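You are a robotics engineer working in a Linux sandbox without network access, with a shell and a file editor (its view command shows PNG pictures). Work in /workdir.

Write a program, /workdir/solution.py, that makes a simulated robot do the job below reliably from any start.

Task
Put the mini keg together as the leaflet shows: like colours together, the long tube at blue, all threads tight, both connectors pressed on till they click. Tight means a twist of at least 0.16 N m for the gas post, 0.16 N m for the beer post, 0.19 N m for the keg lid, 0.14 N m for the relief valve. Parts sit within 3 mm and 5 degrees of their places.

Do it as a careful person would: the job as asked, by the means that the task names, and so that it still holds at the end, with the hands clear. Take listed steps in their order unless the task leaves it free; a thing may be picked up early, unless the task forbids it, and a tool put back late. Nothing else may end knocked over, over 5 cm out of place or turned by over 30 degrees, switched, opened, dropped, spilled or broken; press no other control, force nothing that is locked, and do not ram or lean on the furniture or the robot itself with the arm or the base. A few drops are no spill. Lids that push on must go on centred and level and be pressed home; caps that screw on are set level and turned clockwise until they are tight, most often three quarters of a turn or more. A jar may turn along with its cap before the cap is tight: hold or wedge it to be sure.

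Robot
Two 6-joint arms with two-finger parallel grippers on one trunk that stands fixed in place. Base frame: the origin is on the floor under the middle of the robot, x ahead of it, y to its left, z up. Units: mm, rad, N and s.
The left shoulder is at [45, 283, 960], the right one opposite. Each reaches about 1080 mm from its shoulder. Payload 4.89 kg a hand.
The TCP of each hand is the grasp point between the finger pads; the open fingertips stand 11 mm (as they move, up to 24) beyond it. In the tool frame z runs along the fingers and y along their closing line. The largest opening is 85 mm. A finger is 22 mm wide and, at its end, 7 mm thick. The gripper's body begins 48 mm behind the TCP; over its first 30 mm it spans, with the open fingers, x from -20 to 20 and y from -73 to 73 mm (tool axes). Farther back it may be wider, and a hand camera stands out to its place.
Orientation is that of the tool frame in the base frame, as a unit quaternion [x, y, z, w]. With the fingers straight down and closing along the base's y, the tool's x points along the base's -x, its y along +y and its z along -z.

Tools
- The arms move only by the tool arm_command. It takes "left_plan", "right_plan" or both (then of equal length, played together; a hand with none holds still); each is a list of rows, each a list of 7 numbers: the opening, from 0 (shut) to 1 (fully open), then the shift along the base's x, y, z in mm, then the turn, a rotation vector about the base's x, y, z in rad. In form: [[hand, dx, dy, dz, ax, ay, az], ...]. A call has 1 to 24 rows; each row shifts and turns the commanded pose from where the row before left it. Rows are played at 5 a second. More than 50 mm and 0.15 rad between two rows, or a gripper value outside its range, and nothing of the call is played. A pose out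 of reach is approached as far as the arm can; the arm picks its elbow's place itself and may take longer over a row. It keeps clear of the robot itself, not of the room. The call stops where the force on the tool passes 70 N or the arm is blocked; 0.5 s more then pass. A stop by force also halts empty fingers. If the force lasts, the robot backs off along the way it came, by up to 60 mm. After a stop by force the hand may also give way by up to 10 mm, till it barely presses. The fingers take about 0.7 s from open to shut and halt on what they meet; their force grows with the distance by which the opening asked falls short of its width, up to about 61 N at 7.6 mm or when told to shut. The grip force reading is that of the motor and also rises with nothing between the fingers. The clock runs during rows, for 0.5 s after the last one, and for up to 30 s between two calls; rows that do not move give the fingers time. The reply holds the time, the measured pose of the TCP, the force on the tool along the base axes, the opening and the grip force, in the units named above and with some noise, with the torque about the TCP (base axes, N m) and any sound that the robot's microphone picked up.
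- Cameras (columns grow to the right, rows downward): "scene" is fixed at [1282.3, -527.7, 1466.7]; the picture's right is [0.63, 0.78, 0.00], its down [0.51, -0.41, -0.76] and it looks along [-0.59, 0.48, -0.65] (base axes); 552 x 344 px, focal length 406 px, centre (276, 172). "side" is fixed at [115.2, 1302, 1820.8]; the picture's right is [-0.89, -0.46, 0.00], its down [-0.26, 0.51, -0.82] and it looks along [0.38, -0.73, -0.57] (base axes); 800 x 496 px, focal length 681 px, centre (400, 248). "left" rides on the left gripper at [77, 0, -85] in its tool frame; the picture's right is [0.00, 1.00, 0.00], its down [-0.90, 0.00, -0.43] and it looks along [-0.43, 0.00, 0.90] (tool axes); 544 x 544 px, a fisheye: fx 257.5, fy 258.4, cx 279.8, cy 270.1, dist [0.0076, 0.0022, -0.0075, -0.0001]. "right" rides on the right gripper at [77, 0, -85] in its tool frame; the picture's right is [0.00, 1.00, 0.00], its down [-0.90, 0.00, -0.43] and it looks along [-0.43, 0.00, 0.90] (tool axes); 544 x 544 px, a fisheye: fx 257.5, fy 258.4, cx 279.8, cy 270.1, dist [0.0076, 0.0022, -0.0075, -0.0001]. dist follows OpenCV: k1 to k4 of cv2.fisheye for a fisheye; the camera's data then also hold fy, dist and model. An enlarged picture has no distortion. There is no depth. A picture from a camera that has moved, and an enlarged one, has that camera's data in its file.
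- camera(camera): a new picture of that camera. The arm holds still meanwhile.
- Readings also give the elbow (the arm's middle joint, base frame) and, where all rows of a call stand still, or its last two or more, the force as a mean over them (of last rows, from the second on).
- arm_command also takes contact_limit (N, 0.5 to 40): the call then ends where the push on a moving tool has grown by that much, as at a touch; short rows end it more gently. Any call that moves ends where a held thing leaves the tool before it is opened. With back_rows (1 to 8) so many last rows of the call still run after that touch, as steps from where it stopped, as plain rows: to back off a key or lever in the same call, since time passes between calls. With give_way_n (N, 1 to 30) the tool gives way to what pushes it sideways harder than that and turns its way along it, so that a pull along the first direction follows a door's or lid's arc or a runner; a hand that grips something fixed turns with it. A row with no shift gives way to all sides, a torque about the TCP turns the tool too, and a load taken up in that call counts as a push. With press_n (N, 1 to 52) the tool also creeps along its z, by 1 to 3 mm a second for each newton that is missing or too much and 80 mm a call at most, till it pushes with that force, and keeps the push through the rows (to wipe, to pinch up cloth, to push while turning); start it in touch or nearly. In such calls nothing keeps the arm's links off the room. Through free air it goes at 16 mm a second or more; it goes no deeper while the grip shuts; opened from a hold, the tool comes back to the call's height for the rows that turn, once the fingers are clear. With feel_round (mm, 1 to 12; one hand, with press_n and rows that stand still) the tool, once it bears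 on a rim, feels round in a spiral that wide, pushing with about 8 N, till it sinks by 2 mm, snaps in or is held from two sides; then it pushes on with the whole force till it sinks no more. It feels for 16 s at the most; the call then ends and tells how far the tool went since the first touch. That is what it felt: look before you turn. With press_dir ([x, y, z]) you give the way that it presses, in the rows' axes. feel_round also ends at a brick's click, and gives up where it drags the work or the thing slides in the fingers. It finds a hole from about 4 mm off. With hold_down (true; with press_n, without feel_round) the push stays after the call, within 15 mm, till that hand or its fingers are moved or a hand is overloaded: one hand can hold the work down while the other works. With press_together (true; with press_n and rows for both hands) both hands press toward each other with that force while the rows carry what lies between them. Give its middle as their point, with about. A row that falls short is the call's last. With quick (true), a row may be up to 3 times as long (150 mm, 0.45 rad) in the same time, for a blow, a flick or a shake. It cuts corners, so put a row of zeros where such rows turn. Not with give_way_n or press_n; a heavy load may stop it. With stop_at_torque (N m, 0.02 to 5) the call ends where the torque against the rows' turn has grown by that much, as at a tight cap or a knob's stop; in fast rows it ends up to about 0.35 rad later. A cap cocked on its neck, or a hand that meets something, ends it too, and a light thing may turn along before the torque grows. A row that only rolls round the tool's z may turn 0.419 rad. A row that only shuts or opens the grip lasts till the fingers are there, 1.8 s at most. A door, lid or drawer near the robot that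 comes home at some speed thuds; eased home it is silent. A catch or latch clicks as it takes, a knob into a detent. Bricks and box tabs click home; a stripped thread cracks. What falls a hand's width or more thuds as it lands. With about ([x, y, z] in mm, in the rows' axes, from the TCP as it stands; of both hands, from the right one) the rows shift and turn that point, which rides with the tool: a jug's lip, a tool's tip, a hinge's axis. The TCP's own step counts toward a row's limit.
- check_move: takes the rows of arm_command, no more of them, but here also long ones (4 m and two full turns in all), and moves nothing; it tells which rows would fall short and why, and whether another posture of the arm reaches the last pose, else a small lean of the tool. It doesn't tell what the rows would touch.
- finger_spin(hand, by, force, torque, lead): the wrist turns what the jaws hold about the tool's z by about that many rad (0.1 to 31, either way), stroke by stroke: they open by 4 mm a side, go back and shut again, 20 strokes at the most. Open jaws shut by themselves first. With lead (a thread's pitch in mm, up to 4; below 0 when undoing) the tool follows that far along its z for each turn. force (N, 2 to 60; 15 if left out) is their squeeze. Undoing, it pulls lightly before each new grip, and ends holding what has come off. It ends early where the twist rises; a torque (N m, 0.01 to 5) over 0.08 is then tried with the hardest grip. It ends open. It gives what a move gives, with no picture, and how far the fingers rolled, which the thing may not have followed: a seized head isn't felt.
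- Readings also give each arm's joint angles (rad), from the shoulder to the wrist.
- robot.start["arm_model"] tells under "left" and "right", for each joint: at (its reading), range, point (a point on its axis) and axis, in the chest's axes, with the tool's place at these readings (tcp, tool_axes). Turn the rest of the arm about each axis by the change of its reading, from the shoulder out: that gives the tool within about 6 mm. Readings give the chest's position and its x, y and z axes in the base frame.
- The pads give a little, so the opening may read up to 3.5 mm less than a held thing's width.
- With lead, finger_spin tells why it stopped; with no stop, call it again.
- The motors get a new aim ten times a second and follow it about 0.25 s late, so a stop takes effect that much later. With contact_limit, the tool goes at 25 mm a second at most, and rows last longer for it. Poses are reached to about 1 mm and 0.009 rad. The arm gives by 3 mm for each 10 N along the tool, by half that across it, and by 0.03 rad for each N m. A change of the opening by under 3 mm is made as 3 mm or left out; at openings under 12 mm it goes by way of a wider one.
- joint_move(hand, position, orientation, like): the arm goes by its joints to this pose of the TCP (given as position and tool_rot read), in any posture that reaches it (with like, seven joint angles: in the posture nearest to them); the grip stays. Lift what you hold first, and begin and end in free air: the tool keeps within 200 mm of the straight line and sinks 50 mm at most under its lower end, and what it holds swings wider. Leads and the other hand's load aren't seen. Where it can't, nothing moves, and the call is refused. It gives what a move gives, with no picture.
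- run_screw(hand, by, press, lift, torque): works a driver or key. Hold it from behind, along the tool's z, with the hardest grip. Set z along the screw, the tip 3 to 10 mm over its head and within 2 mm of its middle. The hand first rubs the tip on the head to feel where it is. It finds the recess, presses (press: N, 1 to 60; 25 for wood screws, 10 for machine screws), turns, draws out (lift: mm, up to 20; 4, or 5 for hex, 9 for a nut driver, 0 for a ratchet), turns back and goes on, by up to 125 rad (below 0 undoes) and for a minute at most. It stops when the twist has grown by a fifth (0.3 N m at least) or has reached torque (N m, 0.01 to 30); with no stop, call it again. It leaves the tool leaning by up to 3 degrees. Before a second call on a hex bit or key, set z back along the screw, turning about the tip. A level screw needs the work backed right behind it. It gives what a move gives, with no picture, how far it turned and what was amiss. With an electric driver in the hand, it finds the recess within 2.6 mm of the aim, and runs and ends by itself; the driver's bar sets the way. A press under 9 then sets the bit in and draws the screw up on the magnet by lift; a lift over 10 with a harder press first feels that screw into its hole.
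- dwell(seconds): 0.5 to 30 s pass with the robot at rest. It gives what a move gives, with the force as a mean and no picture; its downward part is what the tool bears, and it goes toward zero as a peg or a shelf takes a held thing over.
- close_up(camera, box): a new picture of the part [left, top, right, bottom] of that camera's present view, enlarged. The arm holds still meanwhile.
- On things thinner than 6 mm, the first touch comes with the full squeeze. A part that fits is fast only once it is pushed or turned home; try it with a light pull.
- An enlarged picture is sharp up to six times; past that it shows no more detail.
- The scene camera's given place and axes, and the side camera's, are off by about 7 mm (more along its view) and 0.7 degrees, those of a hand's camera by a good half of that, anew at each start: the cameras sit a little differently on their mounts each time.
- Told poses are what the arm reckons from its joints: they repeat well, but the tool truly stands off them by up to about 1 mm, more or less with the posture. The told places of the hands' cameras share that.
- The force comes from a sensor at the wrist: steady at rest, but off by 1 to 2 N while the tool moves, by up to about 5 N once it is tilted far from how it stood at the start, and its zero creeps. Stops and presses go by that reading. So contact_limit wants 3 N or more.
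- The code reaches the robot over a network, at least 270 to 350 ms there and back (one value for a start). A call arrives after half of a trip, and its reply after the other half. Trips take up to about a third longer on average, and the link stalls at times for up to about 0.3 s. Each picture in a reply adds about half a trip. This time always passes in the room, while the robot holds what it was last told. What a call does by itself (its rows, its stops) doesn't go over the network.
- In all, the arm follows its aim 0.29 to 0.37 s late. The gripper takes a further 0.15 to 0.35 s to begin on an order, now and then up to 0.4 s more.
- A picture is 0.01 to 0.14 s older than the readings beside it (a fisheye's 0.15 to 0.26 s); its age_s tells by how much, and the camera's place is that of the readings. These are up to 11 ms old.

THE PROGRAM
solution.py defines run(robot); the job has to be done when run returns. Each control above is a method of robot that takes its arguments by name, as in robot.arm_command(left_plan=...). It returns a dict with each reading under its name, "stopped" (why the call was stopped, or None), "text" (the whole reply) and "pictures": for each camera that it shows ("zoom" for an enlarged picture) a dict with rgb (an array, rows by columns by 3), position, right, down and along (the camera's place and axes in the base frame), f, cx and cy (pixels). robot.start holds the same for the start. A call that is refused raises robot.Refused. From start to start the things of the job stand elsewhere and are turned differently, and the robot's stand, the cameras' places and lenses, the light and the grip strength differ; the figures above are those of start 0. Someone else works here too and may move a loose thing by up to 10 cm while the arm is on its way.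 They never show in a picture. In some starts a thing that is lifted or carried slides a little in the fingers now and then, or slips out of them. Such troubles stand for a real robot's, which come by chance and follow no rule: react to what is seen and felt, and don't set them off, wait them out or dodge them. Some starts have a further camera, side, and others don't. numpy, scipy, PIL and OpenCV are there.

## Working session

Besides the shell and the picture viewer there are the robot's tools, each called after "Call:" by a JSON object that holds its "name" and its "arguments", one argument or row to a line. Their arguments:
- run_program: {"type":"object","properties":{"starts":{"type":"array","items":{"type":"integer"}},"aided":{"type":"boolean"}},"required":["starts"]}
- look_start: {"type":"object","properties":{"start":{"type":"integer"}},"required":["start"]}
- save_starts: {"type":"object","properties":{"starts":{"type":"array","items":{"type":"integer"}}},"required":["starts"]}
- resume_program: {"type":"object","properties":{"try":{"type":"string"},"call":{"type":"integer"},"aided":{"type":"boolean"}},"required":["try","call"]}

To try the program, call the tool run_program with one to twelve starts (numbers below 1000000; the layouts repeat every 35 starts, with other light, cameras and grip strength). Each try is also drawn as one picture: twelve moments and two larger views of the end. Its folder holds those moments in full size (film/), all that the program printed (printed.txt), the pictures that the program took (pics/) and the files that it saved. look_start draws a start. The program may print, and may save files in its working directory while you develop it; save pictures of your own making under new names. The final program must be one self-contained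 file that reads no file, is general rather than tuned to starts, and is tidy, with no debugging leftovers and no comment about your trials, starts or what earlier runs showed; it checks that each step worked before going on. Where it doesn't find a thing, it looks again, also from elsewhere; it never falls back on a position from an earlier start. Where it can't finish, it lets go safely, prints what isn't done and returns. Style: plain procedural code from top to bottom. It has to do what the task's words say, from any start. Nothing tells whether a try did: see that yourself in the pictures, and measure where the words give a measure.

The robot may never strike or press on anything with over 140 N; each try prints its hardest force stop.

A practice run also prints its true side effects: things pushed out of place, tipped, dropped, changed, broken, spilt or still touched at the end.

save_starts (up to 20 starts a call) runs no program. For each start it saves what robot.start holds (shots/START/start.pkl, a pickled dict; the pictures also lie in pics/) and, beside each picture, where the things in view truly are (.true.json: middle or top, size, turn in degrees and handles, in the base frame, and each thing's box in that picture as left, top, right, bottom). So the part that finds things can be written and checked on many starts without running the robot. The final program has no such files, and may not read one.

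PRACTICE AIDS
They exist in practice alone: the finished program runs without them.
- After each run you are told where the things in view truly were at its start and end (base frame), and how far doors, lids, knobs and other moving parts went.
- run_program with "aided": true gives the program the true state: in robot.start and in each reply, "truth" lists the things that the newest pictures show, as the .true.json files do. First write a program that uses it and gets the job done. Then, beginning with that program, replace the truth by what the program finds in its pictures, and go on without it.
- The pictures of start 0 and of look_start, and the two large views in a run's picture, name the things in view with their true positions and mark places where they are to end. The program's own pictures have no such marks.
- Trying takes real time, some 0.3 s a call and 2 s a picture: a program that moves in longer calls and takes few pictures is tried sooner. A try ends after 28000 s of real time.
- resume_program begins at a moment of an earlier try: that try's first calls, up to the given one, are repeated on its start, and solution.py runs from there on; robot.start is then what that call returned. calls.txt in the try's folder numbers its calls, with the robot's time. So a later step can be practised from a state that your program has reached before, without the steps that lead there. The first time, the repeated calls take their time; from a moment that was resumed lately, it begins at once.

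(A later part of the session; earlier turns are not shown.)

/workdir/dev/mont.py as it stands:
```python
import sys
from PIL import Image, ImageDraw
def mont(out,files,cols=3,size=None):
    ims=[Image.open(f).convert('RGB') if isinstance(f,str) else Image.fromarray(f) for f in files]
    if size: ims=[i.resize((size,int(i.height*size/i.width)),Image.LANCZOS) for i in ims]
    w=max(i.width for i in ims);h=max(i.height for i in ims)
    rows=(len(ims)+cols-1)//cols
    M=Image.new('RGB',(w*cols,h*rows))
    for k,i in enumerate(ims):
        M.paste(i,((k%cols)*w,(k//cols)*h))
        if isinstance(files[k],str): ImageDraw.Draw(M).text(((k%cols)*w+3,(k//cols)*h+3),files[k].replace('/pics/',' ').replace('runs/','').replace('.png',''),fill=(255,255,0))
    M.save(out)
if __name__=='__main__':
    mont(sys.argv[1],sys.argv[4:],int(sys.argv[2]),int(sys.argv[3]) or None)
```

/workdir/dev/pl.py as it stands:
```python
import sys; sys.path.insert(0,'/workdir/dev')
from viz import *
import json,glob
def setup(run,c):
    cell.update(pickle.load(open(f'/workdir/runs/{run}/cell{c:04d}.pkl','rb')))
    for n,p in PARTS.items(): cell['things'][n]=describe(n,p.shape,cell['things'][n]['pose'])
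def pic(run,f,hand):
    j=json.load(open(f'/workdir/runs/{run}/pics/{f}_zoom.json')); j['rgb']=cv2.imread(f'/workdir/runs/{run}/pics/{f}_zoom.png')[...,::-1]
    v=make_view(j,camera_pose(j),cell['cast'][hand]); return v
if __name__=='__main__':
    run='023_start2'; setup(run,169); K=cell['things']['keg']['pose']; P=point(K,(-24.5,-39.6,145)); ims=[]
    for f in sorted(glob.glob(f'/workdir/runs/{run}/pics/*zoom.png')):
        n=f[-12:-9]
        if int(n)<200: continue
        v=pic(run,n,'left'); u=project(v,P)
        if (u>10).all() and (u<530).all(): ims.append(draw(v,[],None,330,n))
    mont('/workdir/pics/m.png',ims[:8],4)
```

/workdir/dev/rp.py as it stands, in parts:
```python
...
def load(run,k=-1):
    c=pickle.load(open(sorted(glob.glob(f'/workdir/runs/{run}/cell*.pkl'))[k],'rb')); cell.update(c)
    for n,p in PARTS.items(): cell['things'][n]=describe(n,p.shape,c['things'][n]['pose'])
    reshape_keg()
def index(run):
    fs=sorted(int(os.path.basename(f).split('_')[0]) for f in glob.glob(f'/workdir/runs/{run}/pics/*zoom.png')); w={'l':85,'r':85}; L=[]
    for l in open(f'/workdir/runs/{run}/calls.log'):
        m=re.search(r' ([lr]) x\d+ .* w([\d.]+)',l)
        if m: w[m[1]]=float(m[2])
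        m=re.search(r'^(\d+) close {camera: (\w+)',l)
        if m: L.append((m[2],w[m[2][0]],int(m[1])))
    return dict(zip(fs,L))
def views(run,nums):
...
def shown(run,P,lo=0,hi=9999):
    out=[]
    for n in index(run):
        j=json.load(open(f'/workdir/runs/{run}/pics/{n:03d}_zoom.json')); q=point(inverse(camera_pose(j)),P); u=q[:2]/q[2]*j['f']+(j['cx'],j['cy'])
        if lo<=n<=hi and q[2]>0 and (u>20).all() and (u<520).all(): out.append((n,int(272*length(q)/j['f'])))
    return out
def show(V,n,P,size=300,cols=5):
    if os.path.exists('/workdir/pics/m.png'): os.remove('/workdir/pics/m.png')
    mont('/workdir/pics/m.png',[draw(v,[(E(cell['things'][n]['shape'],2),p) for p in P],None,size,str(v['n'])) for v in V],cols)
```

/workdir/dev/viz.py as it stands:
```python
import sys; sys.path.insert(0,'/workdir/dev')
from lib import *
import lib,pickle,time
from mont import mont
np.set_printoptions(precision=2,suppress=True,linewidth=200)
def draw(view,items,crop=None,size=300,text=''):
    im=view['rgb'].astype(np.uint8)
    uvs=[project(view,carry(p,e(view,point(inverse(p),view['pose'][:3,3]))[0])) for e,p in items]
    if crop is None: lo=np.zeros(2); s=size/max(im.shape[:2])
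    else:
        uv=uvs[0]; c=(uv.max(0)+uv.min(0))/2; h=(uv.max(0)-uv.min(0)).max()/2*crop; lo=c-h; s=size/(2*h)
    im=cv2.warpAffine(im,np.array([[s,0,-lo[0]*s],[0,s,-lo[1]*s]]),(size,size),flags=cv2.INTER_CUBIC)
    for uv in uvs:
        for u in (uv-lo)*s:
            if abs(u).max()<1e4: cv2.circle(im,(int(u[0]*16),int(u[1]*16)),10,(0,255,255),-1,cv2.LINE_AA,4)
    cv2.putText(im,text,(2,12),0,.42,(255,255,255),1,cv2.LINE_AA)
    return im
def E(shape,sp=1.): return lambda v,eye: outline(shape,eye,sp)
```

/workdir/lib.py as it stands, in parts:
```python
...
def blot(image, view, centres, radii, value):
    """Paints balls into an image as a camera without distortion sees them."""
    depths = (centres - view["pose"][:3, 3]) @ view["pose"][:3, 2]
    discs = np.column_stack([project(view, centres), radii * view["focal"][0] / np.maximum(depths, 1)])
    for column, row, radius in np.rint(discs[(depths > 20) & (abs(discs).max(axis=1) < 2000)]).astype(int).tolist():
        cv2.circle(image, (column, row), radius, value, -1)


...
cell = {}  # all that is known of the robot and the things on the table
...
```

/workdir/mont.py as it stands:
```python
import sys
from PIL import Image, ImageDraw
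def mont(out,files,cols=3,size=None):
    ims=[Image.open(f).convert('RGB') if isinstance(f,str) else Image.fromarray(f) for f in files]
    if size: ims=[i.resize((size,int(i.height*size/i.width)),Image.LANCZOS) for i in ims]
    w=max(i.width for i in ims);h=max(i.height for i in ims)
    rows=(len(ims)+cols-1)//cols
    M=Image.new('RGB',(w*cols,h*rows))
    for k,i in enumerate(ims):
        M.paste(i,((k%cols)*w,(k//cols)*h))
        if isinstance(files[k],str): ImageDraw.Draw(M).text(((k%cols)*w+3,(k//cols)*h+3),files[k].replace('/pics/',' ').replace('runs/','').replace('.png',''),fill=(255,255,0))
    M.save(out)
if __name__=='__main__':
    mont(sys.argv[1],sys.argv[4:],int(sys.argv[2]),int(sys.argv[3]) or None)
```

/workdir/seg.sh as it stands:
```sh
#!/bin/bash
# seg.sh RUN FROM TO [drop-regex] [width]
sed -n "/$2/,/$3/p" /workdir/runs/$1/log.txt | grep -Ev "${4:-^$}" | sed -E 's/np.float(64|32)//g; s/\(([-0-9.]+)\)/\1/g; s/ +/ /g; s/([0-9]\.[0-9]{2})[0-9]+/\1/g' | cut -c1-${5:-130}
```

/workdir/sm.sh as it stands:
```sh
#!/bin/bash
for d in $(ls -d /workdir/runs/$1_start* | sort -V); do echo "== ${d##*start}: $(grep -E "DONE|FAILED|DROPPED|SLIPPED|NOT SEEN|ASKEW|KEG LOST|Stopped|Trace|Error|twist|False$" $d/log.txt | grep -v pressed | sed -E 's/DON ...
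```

Call:
{"name": "run_program", "arguments": {
  "starts": [124,125,126,127,128,129,130,131,132,133,134,135]
}}

```text
start 124: the program ran to its end; ended at 1552 s after 593 calls; force stops 0; side effects: none; picture: runs/038_start124/film.png
truly, at the start (base frame, mm): mini keg middle [815.0, -66.0, 817.0], turned -60.0 degrees; short dip tube middle [958.0, 332.0, 770.0], turned 165.0 degrees; poppet middle [768.0, 375.0, 749.0], turned -9.0 degrees; long dip tube middle [940.0, -347.0, 819.0], turned -75.0 degrees; poppet middle [854.0, -299.0, 754.0], turned 42.0 degrees; gas post middle [963.0, 283.0, 763.0], turned 46.0 degrees; gas connector middle [716.0, 206.0, 756.0], turned -1.0 degrees; beer post middle [685.0, -300.0, 756.0], turned -146.0 degrees; beer connector middle [750.0, -380.0, 760.0], turned -2.0 degrees; keg lid middle [814.0, 245.0, 764.0], turned 161.0 degrees; relief valve middle [762.0, -302.0, 762.0], turned 44.0 degrees
truly, at the end (base frame, mm): mini keg middle [815.0, -70.0, 817.0], turned -65.0 degrees; short dip tube middle [762.0, -44.0, 875.0], turned 115.0 degrees; long dip tube middle [802.0, -127.0, 826.0], turned 12.0 degrees; poppet middle [802.0, -127.0, 906.0], turned 59.0 degrees; gas post middle [762.0, -44.0, 903.0], turned -168.0 degrees; gas connector middle [771.0, -39.0, 925.0], turned -65.0 degrees; beer post middle [802.0, -127.0, 904.0], turned -90.0 degrees; beer connector middle [811.0, -122.0, 925.0], turned -64.0 degrees; keg lid middle [840.0, -58.0, 896.0], turned -61.0 degrees; relief valve middle [840.0, -58.0, 914.0], turned -43.0 degrees; kitchen scale tare button middle [415.0, -714.0, 839.0], slid to -0.0 (shut 0.0, open 2.0)
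truly, parts that move: kitchen scale tare button slides from 0 (shut) to 2 (open) mm: -0 at the start, -0 to -0 on the way, -0 at the end; pizza box left back ear turns from 90 (shut) to 0 (open) degrees: 0 at the start, 0 to 0 on the way, 0 at the end; pizza box left side turns from 90 (shut) to 0 (open) degrees: 0 at the start, 0 to 0 on the way, 0 at the end

start 125: the program ran to its end; ended at 1720 s after 658 calls; force stops 0; side effects: none; picture: runs/038_start125/film.png
truly, at the start (base frame, mm): mini keg middle [767.0, -3.0, 817.0], turned -33.0 degrees; short dip tube middle [923.0, 419.0, 761.0], turned 125.0 degrees; poppet middle [763.0, 327.0, 754.0], turned 138.0 degrees; long dip tube middle [886.0, -336.0, 819.0], turned -96.0 degrees; poppet middle [728.0, -235.0, 754.0], turned 146.0 degrees; gas post middle [886.0, 303.0, 762.0], turned -120.0 degrees; gas connector middle [676.0, 420.0, 758.0], turned 95.0 degrees; beer post middle [876.0, -299.0, 762.0], turned -153.0 degrees; beer connector middle [660.0, -239.0, 756.0], turned -120.0 degrees; keg lid middle [717.0, 235.0, 761.0], turned -3.0 degrees; relief valve middle [822.0, -356.0, 762.0], turned 102.0 degrees; beer fitting board middle [800.0, -288.0, 762.0], turned -96.0 degrees
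truly, at the end (base frame, mm): mini keg middle [769.0, -3.0, 817.0], turned -34.0 degrees; short dip tube middle [710.0, -8.0, 875.0], turned -49.0 degrees; poppet middle [710.0, -8.0, 906.0], turned -20.0 degrees; long dip tube middle [787.0, -59.0, 826.0], turned -98.0 degrees; poppet middle [787.0, -58.0, 906.0], turned 62.0 degrees; gas post middle [711.0, -8.0, 903.0], turned 79.0 degrees; gas connector middle [716.0, 1.0, 925.0], turned -33.0 degrees; beer post middle [787.0, -59.0, 904.0], turned -93.0 degrees; beer connector middle [793.0, -50.0, 925.0], turned -35.0 degrees; keg lid middle [784.0, 20.0, 896.0], turned -10.0 degrees; relief valve middle [784.0, 20.0, 914.0], turned -163.0 degrees; kitchen scale tare button middle [365.0, -664.0, 839.0], slid to -0.0 (shut 0.0, open 2.0); kitchen scale middle [420.0, -750.0, 829.0], turned 180.0 degrees; sponge middle [660.0, -690.0, 836.0], turned 0.0 degrees
truly, parts that move: kitchen scale tare button slides from 0 (shut) to 2 (open) mm: -0 at the start, -0 to -0 on the way, -0 at the end

start 126: the program ran to its end; ended at 1693 s after 661 calls; force stops 0; side effects: none; picture: runs/038_start126/film.png
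truly, at the start (base frame, mm): mini keg middle [779.0, 9.0, 817.0], turned 150.0 degrees; short dip tube middle [830.0, 296.0, 770.0], turned -142.0 degrees; poppet middle [660.0, 261.0, 755.0], turned -41.0 degrees; long dip tube middle [870.0, -310.0, 819.0], turned -90.0 degrees; poppet middle [920.0, -346.0, 755.0], turned 3.0 degrees; gas post middle [896.0, 366.0, 762.0], turned -140.0 degrees; gas connector middle [725.0, 421.0, 759.0], turned 85.0 degrees; beer post middle [882.0, -178.0, 756.0], turned 121.0 degrees; beer connector middle [781.0, -325.0, 760.0], turned 56.0 degrees; keg lid middle [787.0, 363.0, 764.0], turned 76.0 degrees; relief valve middle [750.0, -178.0, 753.0], turned 98.0 degrees; gas fitting board middle [774.0, 335.0, 753.0], turned -97.0 degrees; beer fitting board middle [780.0, -270.0, 762.0], turned -90.0 degrees
truly, at the end (base frame, mm): mini keg middle [764.0, 16.0, 817.0], turned 149.0 degrees; short dip tube middle [822.0, 24.0, 875.0], turned -92.0 degrees; poppet middle [823.0, 24.0, 906.0], turned -53.0 degrees; long dip tube middle [743.0, 71.0, 826.0], turned 13.0 degrees; poppet middle [742.0, 71.0, 906.0], turned 33.0 degrees; gas post middle [822.0, 24.0, 904.0], turned 174.0 degrees; gas connector middle [817.0, 15.0, 925.0], turned 149.0 degrees; beer post middle [743.0, 70.0, 904.0], turned 102.0 degrees; beer connector middle [738.0, 62.0, 925.0], turned 150.0 degrees; keg lid middle [750.0, -8.0, 896.0], turned 49.0 degrees; relief valve middle [750.0, -8.0, 914.0], turned 53.0 degrees; kitchen scale tare button middle [365.0, -664.0, 839.0], slid to -0.0 (shut 0.0, open 2.0); kitchen scale middle [420.0, -750.0, 829.0], turned 180.0 degrees; sponge middle [660.0, -690.0, 836.0], turned 0.0 degrees
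truly, parts that move: kitchen scale tare button slides from 0 (shut) to 2 (open) mm: -0 at the start, -0 to -0 on the way, -0 at the end

start 127: the program ran to its end; ended at 1675 s after 628 calls; force stops 0; side effects: none; picture: runs/038_start127/film.png
truly, at the start (base frame, mm): mini keg middle [846.0, -114.0, 817.0], turned -44.0 degrees; short dip tube middle [904.0, 208.0, 770.0], turned 80.0 degrees; poppet middle [923.0, 153.0, 745.0], turned -63.0 degrees; long dip tube middle [893.0, -456.0, 819.0], turned -105.0 degrees; poppet middle [929.0, -414.0, 754.0], turned 167.0 degrees; gas post middle [707.0, 164.0, 753.0], turned -115.0 degrees; gas connector middle [705.0, 321.0, 756.0], turned 115.0 degrees; beer post middle [723.0, -266.0, 753.0], turned 82.0 degrees; beer connector middle [769.0, -360.0, 760.0], turned 122.0 degrees; keg lid middle [824.0, 213.0, 764.0], turned 88.0 degrees; relief valve middle [848.0, -383.0, 762.0], turned -148.0 degrees; beer fitting board middle [816.0, -395.0, 762.0], turned -105.0 degrees
truly, at the end (base frame, mm): mini keg middle [846.0, -114.0, 817.0], turned -44.0 degrees; short dip tube middle [788.0, -108.0, 875.0], turned 37.0 degrees; poppet middle [789.0, -108.0, 906.0], turned -120.0 degrees; long dip tube middle [854.0, -172.0, 826.0], turned 138.0 degrees; poppet middle [854.0, -171.0, 906.0], turned 131.0 degrees; gas post middle [788.0, -108.0, 903.0], turned 41.0 degrees; gas connector middle [795.0, -100.0, 925.0], turned -44.0 degrees; beer post middle [854.0, -172.0, 904.0], turned 172.0 degrees; beer connector middle [861.0, -165.0, 925.0], turned -44.0 degrees; keg lid middle [866.0, -94.0, 896.0], turned 150.0 degrees; relief valve middle [866.0, -94.0, 914.0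], turned 118.0 degrees; kitchen scale tare button middle [415.0, -764.0, 839.0], slid to -0.0 (shut 0.0, open 2.0)
truly, parts that move: kitchen scale tare button slides from 0 (shut) to 2 (open) mm: -0 at the start, -0 to -0 on the way, -0 at the end

start 128: the program ran to its end; ended at 1742 s after 687 calls; force stops 0; side effects: none; picture: runs/038_start128/film.png
truly, at the start (base frame, mm): mini keg middle [583.0, -500.0, 817.0], turned -156.0 degrees; short dip tube middle [900.0, -369.0, 770.0], turned 70.0 degrees; poppet middle [813.0, -403.0, 755.0], turned 124.0 degrees; long dip tube middle [449.0, -782.0, 819.0], turned -131.0 degrees; poppet middle [323.0, -695.0, 754.0], turned -80.0 degrees; gas post middle [669.0, -263.0, 754.0], turned -46.0 degrees; gas connector middle [867.0, -201.0, 756.0], turned 121.0 degrees; beer post middle [394.0, -650.0, 762.0], turned 2.0 degrees; beer connector middle [375.0, -540.0, 755.0], turned -31.0 degrees; keg lid middle [762.0, -215.0, 764.0], turned 95.0 degrees; relief valve middle [413.0, -768.0, 762.0], turned -157.0 degrees
truly, at the end (base frame, mm): mini keg middle [584.0, -500.0, 817.0], turned -157.0 degrees; short dip tube middle [613.0, -449.0, 875.0], turned 23.0 degrees; poppet middle [613.0, -449.0, 906.0], turned 116.0 degrees; long dip tube middle [528.0, -485.0, 826.0], turned 33.0 degrees; poppet middle [528.0, -486.0, 906.0], turned -58.0 degrees; gas post middle [613.0, -449.0, 904.0], turned -118.0 degrees; gas connector middle [616.0, -458.0, 925.0], turned -157.0 degrees; beer post middle [528.0, -485.0, 904.0], turned -104.0 degrees; beer connector middle [532.0, -494.0, 925.0], turned -156.0 degrees; keg lid middle [595.0, -526.0, 896.0], turned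 60.0 degrees; relief valve middle [595.0, -526.0, 914.0], turned -132.0 degrees; beer fitting board middle [408.0, -692.0, 762.0], turned -131.0 degrees
truly, parts that move: pizza box left back ear turns from 90 (shut) to 0 (open) degrees: 0 at the start, 0 to 0 on the way, 0 at the end; pizza box back wall turns from 90 (shut) to 0 (open) degrees: -0 at the start, -0 to -0 on the way, -0 at the end; pizza box lid turns from 90 (shut) to 0 (open) degrees: 0 at the start, 0 to 0 on the way, 0 at the end; pizza box left lid wing turns from 90 (shut) to 0 (open) degrees: 0 at the start, 0 to 0 on the way, 0 at the end; pizza box left side turns from 90 (shut) to 0 (open) degrees: 0 at the start, 0 to 0 on the way, 0 at the end; pizza box left front ear turns from 90 (shut) to 0 (open) degrees: -0 at the start, -0 to -0 on the way, -0 at the end; pizza box lid flap turns from 90 (shut) to 0 (open) degrees: 0 at the start, 0 to 0 on the way, 0 at the end

start 129: the program ran to its end; ended at 1893 s after 731 calls; force stops 0; side effects: none; picture: runs/038_start129/film.png
truly, at the start (base frame, mm): mini keg middle [783.0, 39.0, 817.0], turned 45.0 degrees; short dip tube middle [780.0, 273.0, 770.0], turned -132.0 degrees; long dip tube middle [870.0, -360.0, 819.0], turned -90.0 degrees; poppet middle [920.0, -399.0, 755.0], turned -162.0 degrees; gas post middle [843.0, 380.0, 753.0], turned 127.0 degrees; gas connector middle [687.0, 356.0, 760.0], turned -145.0 degrees; beer post middle [820.0, -412.0, 756.0], turned -93.0 degrees; beer connector middle [679.0, -253.0, 759.0], turned 89.0 degrees; keg lid middle [704.0, 266.0, 764.0], turned 16.0 degrees; relief valve middle [816.0, -346.0, 762.0], turned 180.0 degrees; beer fitting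 board middle [780.0, -320.0, 762.0], turned -90.0 degrees; gas fitting board middle [770.0, 281.0, 753.0], turned -100.0 degrees; sponge middle [660.0, -740.0, 836.0], turned 0.0 degrees
truly, at the end (base frame, mm): mini keg middle [783.0, 39.0, 817.0], turned 44.0 degrees; short dip tube middle [775.0, -19.0, 875.0], turned -75.0 degrees; long dip tube middle [841.0, 46.0, 826.0], turned 45.0 degrees; poppet middle [841.0, 45.0, 906.0], turned 139.0 degrees; gas post middle [775.0, -19.0, 904.0], turned -43.0 degrees; gas connector middle [768.0, -11.0, 925.0], turned 43.0 degrees; beer post middle [841.0, 46.0, 904.0], turned 91.0 degrees; beer connector middle [834.0, 53.0, 925.0], turned 44.0 degrees; keg lid middle [763.0, 59.0, 896.0], turned 16.0 degrees; relief valve middle [763.0, 59.0, 914.0], turned 107.0 degrees; kitchen scale tare button middle [365.0, -714.0, 839.0], slid to -0.0 (shut 0.0, open 2.0)
truly, parts that move: kitchen scale tare button slides from 0 (shut) to 2 (open) mm: -0 at the start, -0 to -0 on the way, -0 at the end

start 130: the program ran to its end; ended at 1651 s after 664 calls; force stops 0; side effects: none; picture: runs/038_start130/film.png
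truly, at the start (base frame, mm): mini keg middle [792.0, -21.0, 817.0], turned -83.0 degrees; short dip tube middle [911.0, 188.0, 761.0], turned -171.0 degrees; poppet middle [776.0, 281.0, 754.0], turned 109.0 degrees; long dip tube middle [870.0, -325.0, 819.0], turned -83.0 degrees; poppet middle [925.0, -274.0, 745.0], turned -176.0 degrees; gas post middle [689.0, 233.0, 762.0], turned -56.0 degrees; gas connector middle [639.0, 288.0, 758.0], turned -173.0 degrees; beer post middle [644.0, -304.0, 763.0], turned -118.0 degrees; beer connector middle [669.0, -361.0, 760.0], turned 36.0 degrees; keg lid middle [766.0, 188.0, 761.0], turned 156.0 degrees; relief valve middle [818.0, -287.0, 762.0], turned 126.0 degrees; beer fitting board middle [776.0, -296.0, 762.0], turned -83.0 degrees; gas fitting board middle [780.0, 280.0, 753.0], turned -90.0 degrees
truly, at the end (base frame, mm): mini keg middle [793.0, -21.0, 817.0], turned -84.0 degrees; short dip tube middle [752.0, 21.0, 875.0], turned 143.0 degrees; poppet middle [752.0, 21.0, 906.0], turned 43.0 degrees; long dip tube middle [762.0, -70.0, 826.0], turned 174.0 degrees; poppet middle [762.0, -70.0, 906.0], turned -19.0 degrees; gas post middle [752.0, 21.0, 904.0], turned -146.0 degrees; gas connector middle [762.0, 22.0, 925.0], turned -84.0 degrees; beer post middle [762.0, -70.0, 904.0], turned -83.0 degrees; beer connector middle [772.0, -69.0, 925.0], turned -84.0 degrees; keg lid middle [821.0, -18.0, 896.0], turned -92.0 degrees; relief valve middle [821.0, -18.0, 914.0], turned 47.0 degrees; kitchen scale tare button middle [365.0, -714.0, 839.0], slid to -0.0 (shut 0.0, open 2.0)
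truly, parts that move: kitchen scale tare button slides from 0 (shut) to 2 (open) mm: -0 at the start, -0 to -0 on the way, -0 at the end

start 131: the program ran to its end; ended at 1559 s after 585 calls; force stops 0; side effects: none; picture: runs/038_start131/film.png
truly, at the start (base frame, mm): mini keg middle [804.0, 78.0, 817.0], turned -131.0 degrees; short dip tube middle [828.0, 401.0, 770.0], turned 10.0 degrees; poppet middle [920.0, 343.0, 745.0], turned 105.0 degrees; long dip tube middle [871.0, -297.0, 819.0], turned -106.0 degrees; poppet middle [765.0, -234.0, 754.0], turned 123.0 degrees; gas post middle [877.0, 279.0, 762.0], turned 87.0 degrees; gas connector middle [698.0, 287.0, 760.0], turned 35.0 degrees; beer post middle [745.0, -344.0, 753.0], turned -82.0 degrees; beer connector middle [677.0, -270.0, 760.0], turned -168.0 degrees; keg lid middle [796.0, 317.0, 764.0], turned 86.0 degrees; relief valve middle [858.0, -227.0, 762.0], turned 164.0 degrees; gas fitting board middle [761.0, 339.0, 753.0], turned -98.0 degrees
truly, at the end (base frame, mm): mini keg middle [804.0, 78.0, 817.0], turned -131.0 degrees; short dip tube middle [808.0, 136.0, 875.0], turned -150.0 degrees; poppet middle [808.0, 136.0, 906.0], turned -69.0 degrees; long dip tube middle [746.0, 67.0, 826.0], turned 8.0 degrees; poppet middle [746.0, 68.0, 906.0], turned -174.0 degrees; gas post middle [808.0, 136.0, 904.0], turned 95.0 degrees; gas connector middle [815.0, 130.0, 925.0], turned -131.0 degrees; beer post middle [747.0, 67.0, 904.0], turned 98.0 degrees; beer connector middle [754.0, 60.0, 925.0], turned -132.0 degrees; keg lid middle [825.0, 60.0, 896.0], turned 68.0 degrees; relief valve middle [825.0, 60.0, 914.0], turned -162.0 degrees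; kitchen scale tare button middle [365.0, -664.0, 839.0], slid to -0.0 (shut 0.0, open 2.0); kitchen scale middle [420.0, -750.0, 829.0], turned 180.0 degrees; sponge middle [660.0, -690.0, 836.0], turned 0.0 degrees
truly, parts that move: kitchen scale tare button slides from 0 (shut) to 2 (open) mm: -0 at the start, -0 to -0 on the way, -0 at the end

start 132: the program ran to its end; ended at 1711 s after 687 calls; force stops 0; side effects: none; picture: runs/038_start132/film.png
truly, at the start (base frame, mm): mini keg middle [772.0, -56.0, 817.0], turned 118.0 degrees; short dip tube middle [834.0, 215.0, 770.0], turned 21.0 degrees; poppet middle [863.0, 289.0, 754.0], turned -139.0 degrees; long dip tube middle [875.0, -422.0, 819.0], turned -99.0 degrees; poppet middle [761.0, -376.0, 754.0], turned -96.0 degrees; gas post middle [686.0, 287.0, 762.0], turned -26.0 degrees; gas connector middle [659.0, 142.0, 759.0], turned -94.0 degrees; beer post middle [696.0, -345.0, 763.0], turned -127.0 degrees; beer connector middle [700.0, -467.0, 751.0], turned -76.0 degrees; keg lid middle [895.0, 134.0, 760.0], turned 24.0 degrees; relief valve middle [743.0, -285.0, 762.0], turned -178.0 degrees; gas fitting board middle [768.0, 217.0, 753.0], turned -84.0 degrees
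truly, at the end (base frame, mm): mini keg middle [772.0, -55.0, 817.0], turned 117.0 degrees; short dip tube middle [825.0, -80.0, 875.0], turned 114.0 degrees; poppet middle [825.0, -80.0, 906.0], turned 101.0 degrees; long dip tube middle [784.0, 2.0, 826.0], turned -74.0 degrees; poppet middle [784.0, 1.0, 906.0], turned 28.0 degrees; gas post middle [825.0, -80.0, 904.0], turned 171.0 degrees; gas connector middle [817.0, -85.0, 925.0], turned 117.0 degrees; beer post middle [783.0, 2.0, 904.0], turned -97.0 degrees; beer connector middle [775.0, -3.0, 925.0], turned 118.0 degrees; keg lid middle [747.0, -68.0, 896.0], turned -32.0 degrees; relief valve middle [747.0, -68.0, 914.0], turned -162.0 degrees; kitchen scale tare button middle [365.0, -764.0, 839.0], slid to -0.0 (shut 0.0, open 2.0)
truly, parts that move: kitchen scale tare button slides from 0 (shut) to 2 (open) mm: -0 at the start, -0 to -0 on the way, -0 at the end

start 133: the program ran to its end; ended at 1715 s after 658 calls; force stops 0; side effects: none; picture: runs/038_start133/film.png
truly, at the start (base frame, mm): mini keg middle [783.0, 13.0, 817.0], turned -114.0 degrees; short dip tube middle [904.0, 233.0, 745.0], turned -147.0 degrees; poppet middle [791.0, 255.0, 754.0], turned -155.0 degrees; long dip tube middle [870.0, -310.0, 819.0], turned -90.0 degrees; poppet middle [780.0, -216.0, 754.0], turned -27.0 degrees; gas post middle [777.0, 359.0, 762.0], turned -50.0 degrees; gas connector middle [811.0, 300.0, 760.0], turned -158.0 degrees; beer post middle [870.0, -178.0, 756.0], turned 103.0 degrees; beer connector middle [668.0, -280.0, 760.0], turned -20.0 degrees; keg lid middle [695.0, 239.0, 761.0], turned -109.0 degrees; relief valve middle [665.0, -220.0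, 762.0], turned -8.0 degrees; beer fitting board middle [780.0, -270.0, 762.0], turned -90.0 degrees; gas fitting board middle [799.0, 335.0, 753.0], turned -83.0 degrees
truly, at the end (base frame, mm): mini keg middle [784.0, 12.0, 817.0], turned -114.0 degrees; short dip tube middle [771.0, 68.0, 875.0], turned -83.0 degrees; poppet middle [771.0, 68.0, 906.0], turned 18.0 degrees; long dip tube middle [733.0, -16.0, 826.0], turned 136.0 degrees; poppet middle [732.0, -15.0, 906.0], turned -129.0 degrees; gas post middle [771.0, 68.0, 903.0], turned 89.0 degrees; gas connector middle [780.0, 64.0, 925.0], turned -116.0 degrees; beer post middle [733.0, -16.0, 904.0], turned -26.0 degrees; beer connector middle [742.0, -20.0, 925.0], turned -115.0 degrees; keg lid middle [810.0, 0.0, 896.0], turned -156.0 degrees; relief valve middle [810.0, 0.0, 914.0], turned -138.0 degrees; kitchen scale tare button middle [365.0, -664.0, 839.0], slid to -0.0 (shut 0.0, open 2.0); kitchen scale middle [420.0, -750.0, 829.0], turned 180.0 degrees; sponge middle [660.0, -690.0, 836.0], turned 0.0 degrees
truly, parts that move: kitchen scale tare button slides from 0 (shut) to 2 (open) mm: -0 at the start, -0 to -0 on the way, -0 at the end

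start 134: the program ran to its end; ended at 690 s after 308 calls; force stops 0; side effects: none; picture: runs/038_start134/film.png
truly, at the start (base frame, mm): mini keg middle [752.0, 60.0, 817.0], turned 115.0 degrees; short dip tube middle [895.0, 276.0, 770.0], turned 148.0 degrees; poppet middle [743.0, 315.0, 754.0], turned 10.0 degrees; long dip tube middle [870.0, -310.0, 819.0], turned -90.0 degrees; poppet middle [718.0, -219.0, 754.0], turned 83.0 degrees; gas post middle [772.0, 384.0, 763.0], turned 50.0 degrees; gas connector middle [785.0, 244.0, 760.0], turned -146.0 degrees; beer post middle [932.0, -205.0, 753.0], turned -14.0 degrees; beer connector middle [718.0, -286.0, 760.0], turned 110.0 degrees; keg lid middle [670.0, 261.0, 764.0], turned -44.0 degrees; relief valve middle [781.0, -219.0, 762.0], turned 38.0 degrees; gas fitting board middle [787.0, 311.0, 753.0], turned -92.0 degrees; beer fitting board middle [780.0, -270.0, 762.0], turned -90.0 degrees
truly, at the end (base frame, mm): mini keg middle [752.0, 60.0, 817.0], turned 115.0 degrees; short dip tube middle [935.0, -63.0, 745.0], turned 177.0 degrees; poppet middle [742.0, 315.0, 754.0], turned 10.0 degrees; long dip tube middle [870.0, -310.0, 819.0], turned -90.0 degrees; poppet middle [718.0, -219.0, 754.0], turned 83.0 degrees; gas post middle [776.0, 381.0, 762.0], turned -35.0 degrees; gas connector middle [785.0, 244.0, 760.0], turned -146.0 degrees; beer post middle [932.0, -205.0, 753.0], turned -14.0 degrees; beer connector middle [718.0, -286.0, 760.0], turned 110.0 degrees; keg lid middle [670.0, 261.0, 764.0], turned -44.0 degrees; relief valve middle [781.0, -219.0, 762.0], turned 38.0 degrees; kitchen scale tare button middle [365.0, -664.0, 839.0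], slid to -0.0 (shut 0.0, open 2.0); kitchen scale middle [420.0, -750.0, 829.0], turned 180.0 degrees; sponge middle [660.0, -690.0, 836.0], turned 0.0 degrees
truly, parts that move: kitchen scale tare button slides from 0 (shut) to 2 (open) mm: -0 at the start, -0 to -0 on the way, -0 at the end; pizza box inner wall turns from 90 (shut) to 0 (open) degrees: 0 at the start, 0 to 0 on the way, 0 at the end; pizza box wall top turns from 90 (shut) to 0 (open) degrees: -0 at the start, -0 to -0 on the way, -0 at the end

start 135: the program ran to its end; ended at 1779 s after 683 calls; force stops 0; side effects: none; picture: runs/038_start135/film.png
truly, at the start (base frame, mm): mini keg middle [808.0, 72.0, 817.0], turned -7.0 degrees; short dip tube middle [909.0, 423.0, 770.0], turned -169.0 degrees; poppet middle [786.0, 374.0, 754.0], turned 14.0 degrees; long dip tube middle [880.0, -300.0, 819.0], turned -88.0 degrees; poppet middle [653.0, -165.0, 745.0], turned -176.0 degrees; gas post middle [689.0, 294.0, 762.0], turned 8.0 degrees; gas connector middle [688.0, 438.0, 757.0], turned 140.0 degrees; beer post middle [881.0, -354.0, 757.0], turned -87.0 degrees; beer connector middle [643.0, -289.0, 754.0], turned -122.0 degrees; keg lid middle [860.0, 253.0, 761.0], turned -100.0 degrees; relief valve middle [922.0, -363.0, 753.0], turned -11.0 degrees; beer fitting board middle [788.0, -263.0, 762.0], turned -88.0 degrees; gas fitting board middle [814.0, 349.0, 753.0], turned -92.0 degrees
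truly, at the end (base frame, mm): mini keg middle [786.0, 93.0, 817.0], turned -4.0 degrees; short dip tube middle [738.0, 61.0, 875.0], turned 45.0 degrees; poppet middle [737.0, 61.0, 906.0], turned 7.0 degrees; long dip tube middle [829.0, 54.0, 826.0], turned -134.0 degrees; poppet middle [829.0, 54.0, 906.0], turned 82.0 degrees; gas post middle [738.0, 61.0, 904.0], turned -125.0 degrees; gas connector middle [738.0, 71.0, 925.0], turned -5.0 degrees; beer post middle [829.0, 54.0, 904.0], turned -84.0 degrees; beer connector middle [830.0, 64.0, 925.0], turned -4.0 degrees; keg lid middle [788.0, 121.0, 896.0], turned -170.0 degrees; relief valve middle [788.0, 121.0, 914.0], turned -24.0 degrees; kitchen scale tare button middle [365.0, -664.0, 839.0], slid to -0.0 (shut 0.0, open 2.0); kitchen scale middle [420.0, -750.0, 829.0], turned 180.0 degrees; sponge middle [660.0, -690.0, 836.0], turned 0.0 degrees
truly, parts that move: kitchen scale tare button slides from 0 (shut) to 2 (open) mm: -0 at the start, -0 to -0 on the way, -0 at the end
```

```bash
cd /workdir; ./sm.sh 038 | cut -c1-240;  grep -n -E "left the tool" runs/038_start134/calls.log | cut -c1-230; ./seg.sh 038_start134 "^short tube" XXX "XX" | head -30
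```

```text
== 124: +stub;+ltub;+gpop;+bpop;t0.3 1;+gpos;t0.31 25;+bpos;t0.33 16;+l; SLIPPED;t0.24 21;+v;+gcon;+bcon;
== 125: +stub;+ltub; TAKE FAILED;+gpop;+bpop; SET FAILED;t0.41 19;+gpos;t0.3 16;+bpos;t0.34 14;+l;t0.27 21;+v;+gcon;+bcon;
== 126: +stub;+ltub;+gpop;+bpop; TAKE FAILED; TAKE FAILED;t0.31 22;+gpos;t0.29 19;+bpos;t0.34 19;+l;t0.24 12;+v;+gcon;+bcon;
== 127: +stub;+ltub;stage;+gpop;+bpop;t0.31 16;+gpos;t0.28 12;+bpos;t0.35 10;+l;t0.25 26;+v;+gcon;+bcon;
== 128: +stub;+ltub;stage; TAKE FAILED;stage;+gpop;+bpop;t0.28 14;+gpos;t0.27 38;+bpos;t0.33 22;+l;t0.25 25;+v;+gcon; SET FAILED; SET FAILED; DROPPED;+bcon;
== 129:  SET FAILED; SET FAILED; DROPPED; SET FAILED; SLIPPED;+stub;+ltub;+gpop;+bpop; TAKE FAILED; DROPPED; TAKE FAILED; DROPPED; SET FAILED; DROPPED;stage;t0.3 13;+gpos;t0.28 16;+bpos;t0.36 13;+l;t0.33 24;+v;+gcon;+bcon;
== 130: +stub;+ltub;stage;stage;+gpop;+bpop;t0.28 12;+gpos;t0.31 17;+bpos;t0.35 13;+l;t0.25 16;+v;+gcon;+bcon;
== 131: +stub;+ltub;stage;+gpop;+bpop;t0.3 16;+gpos;t0.29 8;+bpos;t0.33 10;+l;t0.25 11;+v;+gcon;+bcon;
== 132: +stub;+ltub;stage; SLIPPED;+gpop;+bpop; SET FAILED; DROPPED;t0.28 8;+gpos;t0.3 14;+bpos;t0.33 7;+l;t0.24 19;+v;+gcon;+bcon;
== 133: +stub;+ltub;+gpop;+bpop; SET FAILED; DROPPED;t0.29 29;+gpos;t0.31 17;+bpos; SET FAILED; SET FAILED; DROPPED;t0.33 15;+l;t0.24 12;+v;+gcon;+bcon;
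== 134:  SET FAILED; SET FAILED; DROPPED;Stopped: the short tube cannot be found. Not done: short tube, long tube, gas poppet, beer poppet, gas post, beer post, lid, valve, gas connector, beer connector.;
== 135: +stub;+ltub;+gpop;+bpop; SET FAILED; TAKE FAILED; DROPPED;t0.29 10;+gpos;t0.32 20;+bpos; TAKE FAILED; DROPPED;t0.33 8;+l;t0.24 22;+v;+gcon;+bcon;
92:92 202.9 arm_c l x20 o0.0 [ -80.5 -235. 119.5] [ 0. -0.03 0.44] -> p[867.2 66.3 960.4] f[2.7 -0.7 0.4] t[0.02 0.18 -0.27] w0.0 j2.32 heard: thud | stopped in row 15 (left hand): the held thing left the tool; the commanded pose 
short tube 79 173.1
 inspect short tube [0.28, 0.02, 0.01] 0.37 [894.25 276.45 770.16] -0.3
 plan left 55 7.7 2.3 True
 still there short tube 0.41 1.0 [ 0.26 -0.39 -0.59]
 gripped short tube 7.7 [2.3, 0.0, 0.6] [-0.04 -0.15 0.19]
 tip [0. 0.44] 0.3 0.11
 in hand short tube 0.5 0.51 [ 0.3 -0.14 0.32] [ 0.04 -0.02 0.05] -0.0
 setting 2.5 55.15
 SET FAILED
 SET FAILED
 DROPPED
short tube 92 202.9
 inspect short tube [0.1, 0.01, 0.01] 0.43 [931.01 -60.61 744.69] -1.3
 SHOVE short tube 1.95 [ 0.71 -0.71 0. ]
short tube 114 264.2
 inspect short tube [0.09, 0.09, 0.06] 0.14 [ 516.96 -171.88 745.53] -1.1
 inspect short tube [0.09, 0.05, 0.04] 0.21 [ 587.31 -316.19 747.76] 1.3
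 inspect short tube [0.08, 0.07, 0.06] 0.08 [ 547.61 -209.83 746.13] -1.7
 inspect short tube [0.08, 0.05, 0.04] 0.13 [ 550.43 -273.01 756.89] -4.6
 inspect keg [0.38, 0.12, 0.1] 0.39 [751.55 60.22 879.48] 1.8
 inspect beer post [0.36, 0.04] 0.43 [ 932.09 -205.45 752.41] -1.4
 inspect short tube [0.08, 0.06, 0.05] 0.27 [ 564.3 -283.69 750.31] 2.1
Stopped: the short tube cannot be found. Not done: short tube, long tube, gas poppet, beer poppet, gas post, beer post, lid, valve
```

```bash
cd /workdir; cat dev/at.py; cat dev/rp.py; ls runs/038_start134/pics | wc -l; ls runs/038_start134/pics | grep png | sed -n '36,50p' | tr '\n' ' '; ls runs/038_start134/*.pkl; sed -n 93,114p runs/038_start134/calls.log | cut -c1-200 | grep -v close
```

```text
# at.py RUN x y z FROM TO [size cols max]: zoom pictures that show a place
from pl import *
import os
run=sys.argv[1]; P=np.array(sys.argv[2:5],float); lo,hi=map(int,sys.argv[5:7]); size,cols,most=map(int,(sys.argv[7:] or (260,5,10)))
cell['cast']={'left':(0,0)}; L=[]
for f in sorted(glob.glob(f'/workdir/runs/{run}/pics/*zoom.png')):
    n=os.path.basename(f).split('_')[0]
    if not lo<=int(n)<=hi: continue
    v=pic(run,n,'left'); u=project(v,P)
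    if (u>10).all() and (u<530).all(): L.append((v,n))
print([n for _,n in L]); L=[L[int(i)] for i in np.unique(np.linspace(0,len(L)-1,most).round())]
if os.path.exists('/workdir/pics/m.png'): os.remove('/workdir/pics/m.png')
mont('/workdir/pics/m.png',[draw(v,[],None,size,n) for v,n in L],cols)
# offline replay: load(run[,cellno]) ; views(run,[pic numbers]) ; shown(run,P,lo,hi) -> numbers
from viz import *
import json,glob,os,re
def load(run,k=-1):
    c=pickle.load(open(sorted(glob.glob(f'/workdir/runs/{run}/cell*.pkl'))[k],'rb')); cell.update(c)
    for n,p in PARTS.items(): cell['things'][n]=describe(n,p.shape,c['things'][n]['pose'])
    reshape_keg()
def index(run):
    fs=sorted(int(os.path.basename(f).split('_')[0]) for f in glob.glob(f'/workdir/runs/{run}/pics/*zoom.png')); w={'l':85,'r':85}; L=[]
    for l in open(f'/workdir/runs/{run}/calls.log'):
        m=re.search(r' ([lr]) x\d+ .* w([\d.]+)',l)
        if m: w[m[1]]=float(m[2])
        m=re.search(r'^(\d+) close {camera: (\w+)',l)
        if m: L.append((m[2],w[m[2][0]],int(m[1])))
    return dict(zip(fs,L))
def views(run,nums):
    I=index(run); V=[]
    for n in nums:
        hand,w,_=I[n]; j=json.load(open(f'/workdir/runs/{run}/pics/{n:03d}_zoom.json')); j['rgb']=cv2.imread(f'/workdir/runs/{run}/pics/{n:03d}_zoom.png')[...,::-1]
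        T=camera_pose(j); T[:3,:3]=Rotation.from_matrix(T[:3,:3]).as_matrix(); T=T@inverse(CAMERA_MOUNT)
        cell['reading']={hand+'_position':T[:3,3],hand+'_tool_rot':Rotation.from_matrix(T[:3,:3]).as_quat(),hand+'_gripper_width':w}
        class R: close_up=staticmethod(lambda **k:{'pictures':{'zoom':j}})
        cell['robot']=R; V.append(dict(snapshot(hand,T[:3,3],50),n=n))
    return V
def shown(run,P,lo=0,hi=9999):
    out=[]
    for n in index(run):
        j=json.load(open(f'/workdir/runs/{run}/pics/{n:03d}_zoom.json')); q=point(inverse(camera_pose(j)),P); u=q[:2]/q[2]*j['f']+(j['cx'],j['cy'])
        if lo<=n<=hi and q[2]>0 and (u>20).all() and (u<520).all(): out.append((n,int(272*length(q)/j['f'])))
    return out
def show(V,n,P,size=300,cols=5):
    if os.path.exists('/workdir/pics/m.png'): os.remove('/workdir/pics/m.png')
    mont('/workdir/pics/m.png',[draw(v,[(E(cell['things'][n]['shape'],2),p) for p in P],None,size,str(v['n'])) for v in V],cols)
282
092_zoom.png 095_zoom.png 097_zoom.png 100_zoom.png 102_zoom.png 104_zoom.png 108_zoom.png 114_zoom.png 117_zoom.png 120_zoom.png 122_zoom.png 124_zoom.png 126_zoom.png 129_zoom.png 133_zoom.png runs/038_start134/cell0079.pkl
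runs/038_start134/keep001.pkl
93 205.5 arm_c l x8 o0.0 [-50.8 71.5 18.9] [0.61 0.34 0.08] -> p[815.9 137.6 979.3] f[0.72 -0.32 -0.25] t[0.06 0.09 -0.02] w0.0 j2.23
95 208.7 arm_c l x8 o0.0 [ -30.3 -164.7 -3. ] [ 0.67 -0.12 -0.03] -> p[785.2 -27.7 976.3] f[-0.41 -0.03 -0.25] t[0.06 -0.11 0.05] w0.0 j2.57
97 213.3 arm_c l x10 o0.0 [ 84.8 255.4 -118.6] [-0.47 0.16 0.41] -> p[870.1 228.5 858.2] f[0.44 -0.08 -0.26] t[0.02 0.03 0.0] w0.0 j2.51
99 216.5 arm_c l x8 o0.0 [-57.5 47.4 -41.8] [-0.49 -0.61 0.02] -> p[812.6 276.0 815.8] f[1.86 -1.26 1.05] t[0.07 0.15 -0.06] w0.0 j2.45
101 219.5 arm_c l x3 o0.0 [11.5 0.2 -0.2] [-0. 0. 0.] -> p[823.7 275.7 815.8] f[2.04 -0.66 0.36] t[0.01 0.11 -0.07] w0.0 j2.45
103 222.7 arm_c l x8 o0.0 [ 57.8 -47.7 41.1] [ 0.49 0.61 -0.02] -> p[881.2 227.3 856.6] f[-0.04 0.69 -0.43] t[-0.12 -0.03 0.01] w0.0 j2.51
105 228.8 arm_c l x18 o0.0 [-441.2 212.8 253.5] [ 0. -0. -2.44] -> p[440.8 440.2 1110.7] f[0.7 -0.3 -0.1] t[0.02 0.09 0.01] w0.0 j-0.41
106 233.3 arm_c r x16 o85.0 [ 482.2 364.1 -267.1] [ 0.04 -0.25 0.35] -> p[921.0 -75.7 842.4] f[0.57 -0.1 0.1] t[0.07 0.0 0.02] w85.2 j-0.12
108 239.6 arm_c r x24 o85.0 [-17.5 -21.3 -7. ] [-0.14 -0.5 2.35] -> p[903.3 -97.9 835.3] f[0.4 -0.22 0.36] t[-0.03 0.01 0.05] w85.2 j-2.65
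110 250.3 arm_c r x24 o0.0 [-3.5 30.6 21.4] [ 0.67 1.04 -2.76] -> p[898.4 -66.6 857.1] f[-0.1 -0.4 0.4] t[0.07 0.0 0.01] w0.0 j0.49
111 255.6 arm_c r x21 o0.0 [ -2.4 20.8 -40. ] [ 0.75 0.72 -1.8 ] -> p[895.9 -45.9 817.7] f[-0.15 -0.4 0.42] t[0.07 0.0 0.04] w0.0 j2.63
112 258.6 arm_c {contact_limit: 6} r x10 o0.0 [ 0. 0. -45.] [0. 0. 0.] -> p[895.5 -45.6 772.3] f[-0.1 0.2 0.6] t[0.01 0.03 0.0] w0.0 j2.63
113 262.4 arm_c {contact_limit: 8} r x14 o0.0 [ 28.3 -28.3 0. ] [0. 0. 0.] -> p[923.3 -73.5 772.0] f[-0.8 0.0 0.4] t[0.07 -0.07 0.01] w0.0 j2.59
114 264.2 arm_c r x4 o0.0 [-2.1 2.1 45. ] [0. 0. 0.] -> p[921.3 -71.1 816.8] f[0.0 -0.5 -0.4] t[0.13 -0.01 0.04] w0.0 j2.60
```

```bash
cd /workdir/dev; cat viz.py | head -30; cat > l1.py <<'E'
from rp import *
run='038_start134'; load(run); P=np.array([933,-62,745.]); S=shown(run,P); print(S[:30])
V=views(run,[n for n,_ in S if n>80][:6])
if os.path.exists('/workdir/pics/m.png'): os.remove('/workdir/pics/m.png')
for v in V:
    v['rgb']=v['rgb'].copy(); c=cell['fixtures'][3]; blot(v['rgb'],v,c[c[:,2]<770],.6,(255,0,0))
show(V,'short tube',[],400,3)
E
python3 l1.py
```

```text
import sys; sys.path.insert(0,'/workdir/dev')
from lib import *
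import lib,pickle,time
from mont import mont
np.set_printoptions(precision=2,suppress=True,linewidth=200)
def draw(view,items,crop=None,size=300,text=''):
    im=view['rgb'].astype(np.uint8)
    uvs=[project(view,carry(p,e(view,point(inverse(p),view['pose'][:3,3]))[0])) for e,p in items]
    if crop is None: lo=np.zeros(2); s=size/max(im.shape[:2])
    else:
        uv=uvs[0]; c=(uv.max(0)+uv.min(0))/2; h=(uv.max(0)-uv.min(0)).max()/2*crop; lo=c-h; s=size/(2*h)
    im=cv2.warpAffine(im,np.array([[s,0,-lo[0]*s],[0,s,-lo[1]*s]]),(size,size),flags=cv2.INTER_CUBIC)
    for uv in uvs:
        for u in (uv-lo)*s:
            if abs(u).max()<1e4: cv2.circle(im,(int(u[0]*16),int(u[1]*16)),10,(0,255,255),-1,cv2.LINE_AA,4)
    cv2.putText(im,text,(2,12),0,.42,(255,255,255),1,cv2.LINE_AA)
    return im
def E(shape,sp=1.): return lambda v,eye: outline(shape,eye,sp)
[(13, 548), (17, 548), (25, 276), (41, 416), (117, 277), (120, 233), (133, 52), (135, 52), (144, 51), (146, 51), (148, 242), (151, 242), (163, 326), (166, 258), (202, 283), (265, 240), (267, 229), (270, 111), (285, 326), (289, 257), (310, 252)]
```

View /workdir/pics/m.png

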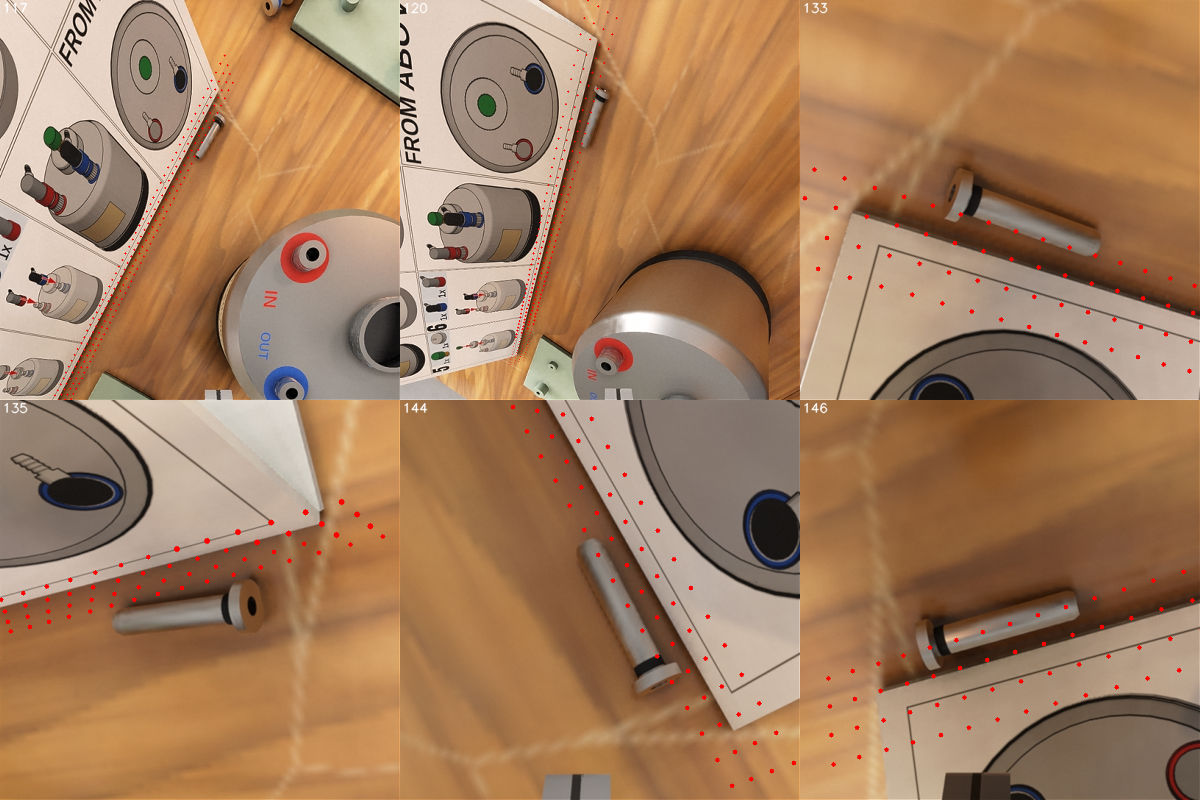

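```bash
cd /workdir; grep -c SHOVE runs/0[23]*/log.txt | grep -v ":0"; ls shots | tr '\n' ' '; python3 - <<'E'
import json,glob
names={}
for f in glob.glob('/workdir/shots/0/pics/*.true.json'):
    j=json.load(open(f)); t=j if isinstance(j,list) else j.get('things')
    for x in t:
        if not isinstance(x,str): names[x['name']]=x
print(list(names))
for n,x in names.items():
    if 'leaf' in n or 'stand' in n or 'table' in n: print(x)
E
cd dev; cat > l1.py <<'E'
from rp import *
run='038_start134'; load(run); I=index(run); N=list(I)[4:13]; V=views(run,N); print(N)
for v in V:
    v['rgb']=v['rgb'].copy(); c=cell['fixtures'][3]; blot(v['rgb'],v,c[::3],1,(255,0,0))
show(V,'short tube',[],300,5)
E
python3 l1.py
```

```text
runs/033_start88/log.txt:1
runs/038_start134/log.txt:1
0 1 10 11 12 13 14 15 16 17 18 19 2 20 21 22 23 24 25 26 27 28 29 3 30 31 32 33 34 4 5 6 7 8 9 ['mini keg', 'short dip tube', 'poppet', 'long dip tube', 'gas post', 'gas connector', 'beer post', 'beer connector', 'keg lid', 'relief valve', 'gas fitting board', 'beer fitting board']
[20, 22, 25, 27, 31, 34, 36, 39, 41]
```

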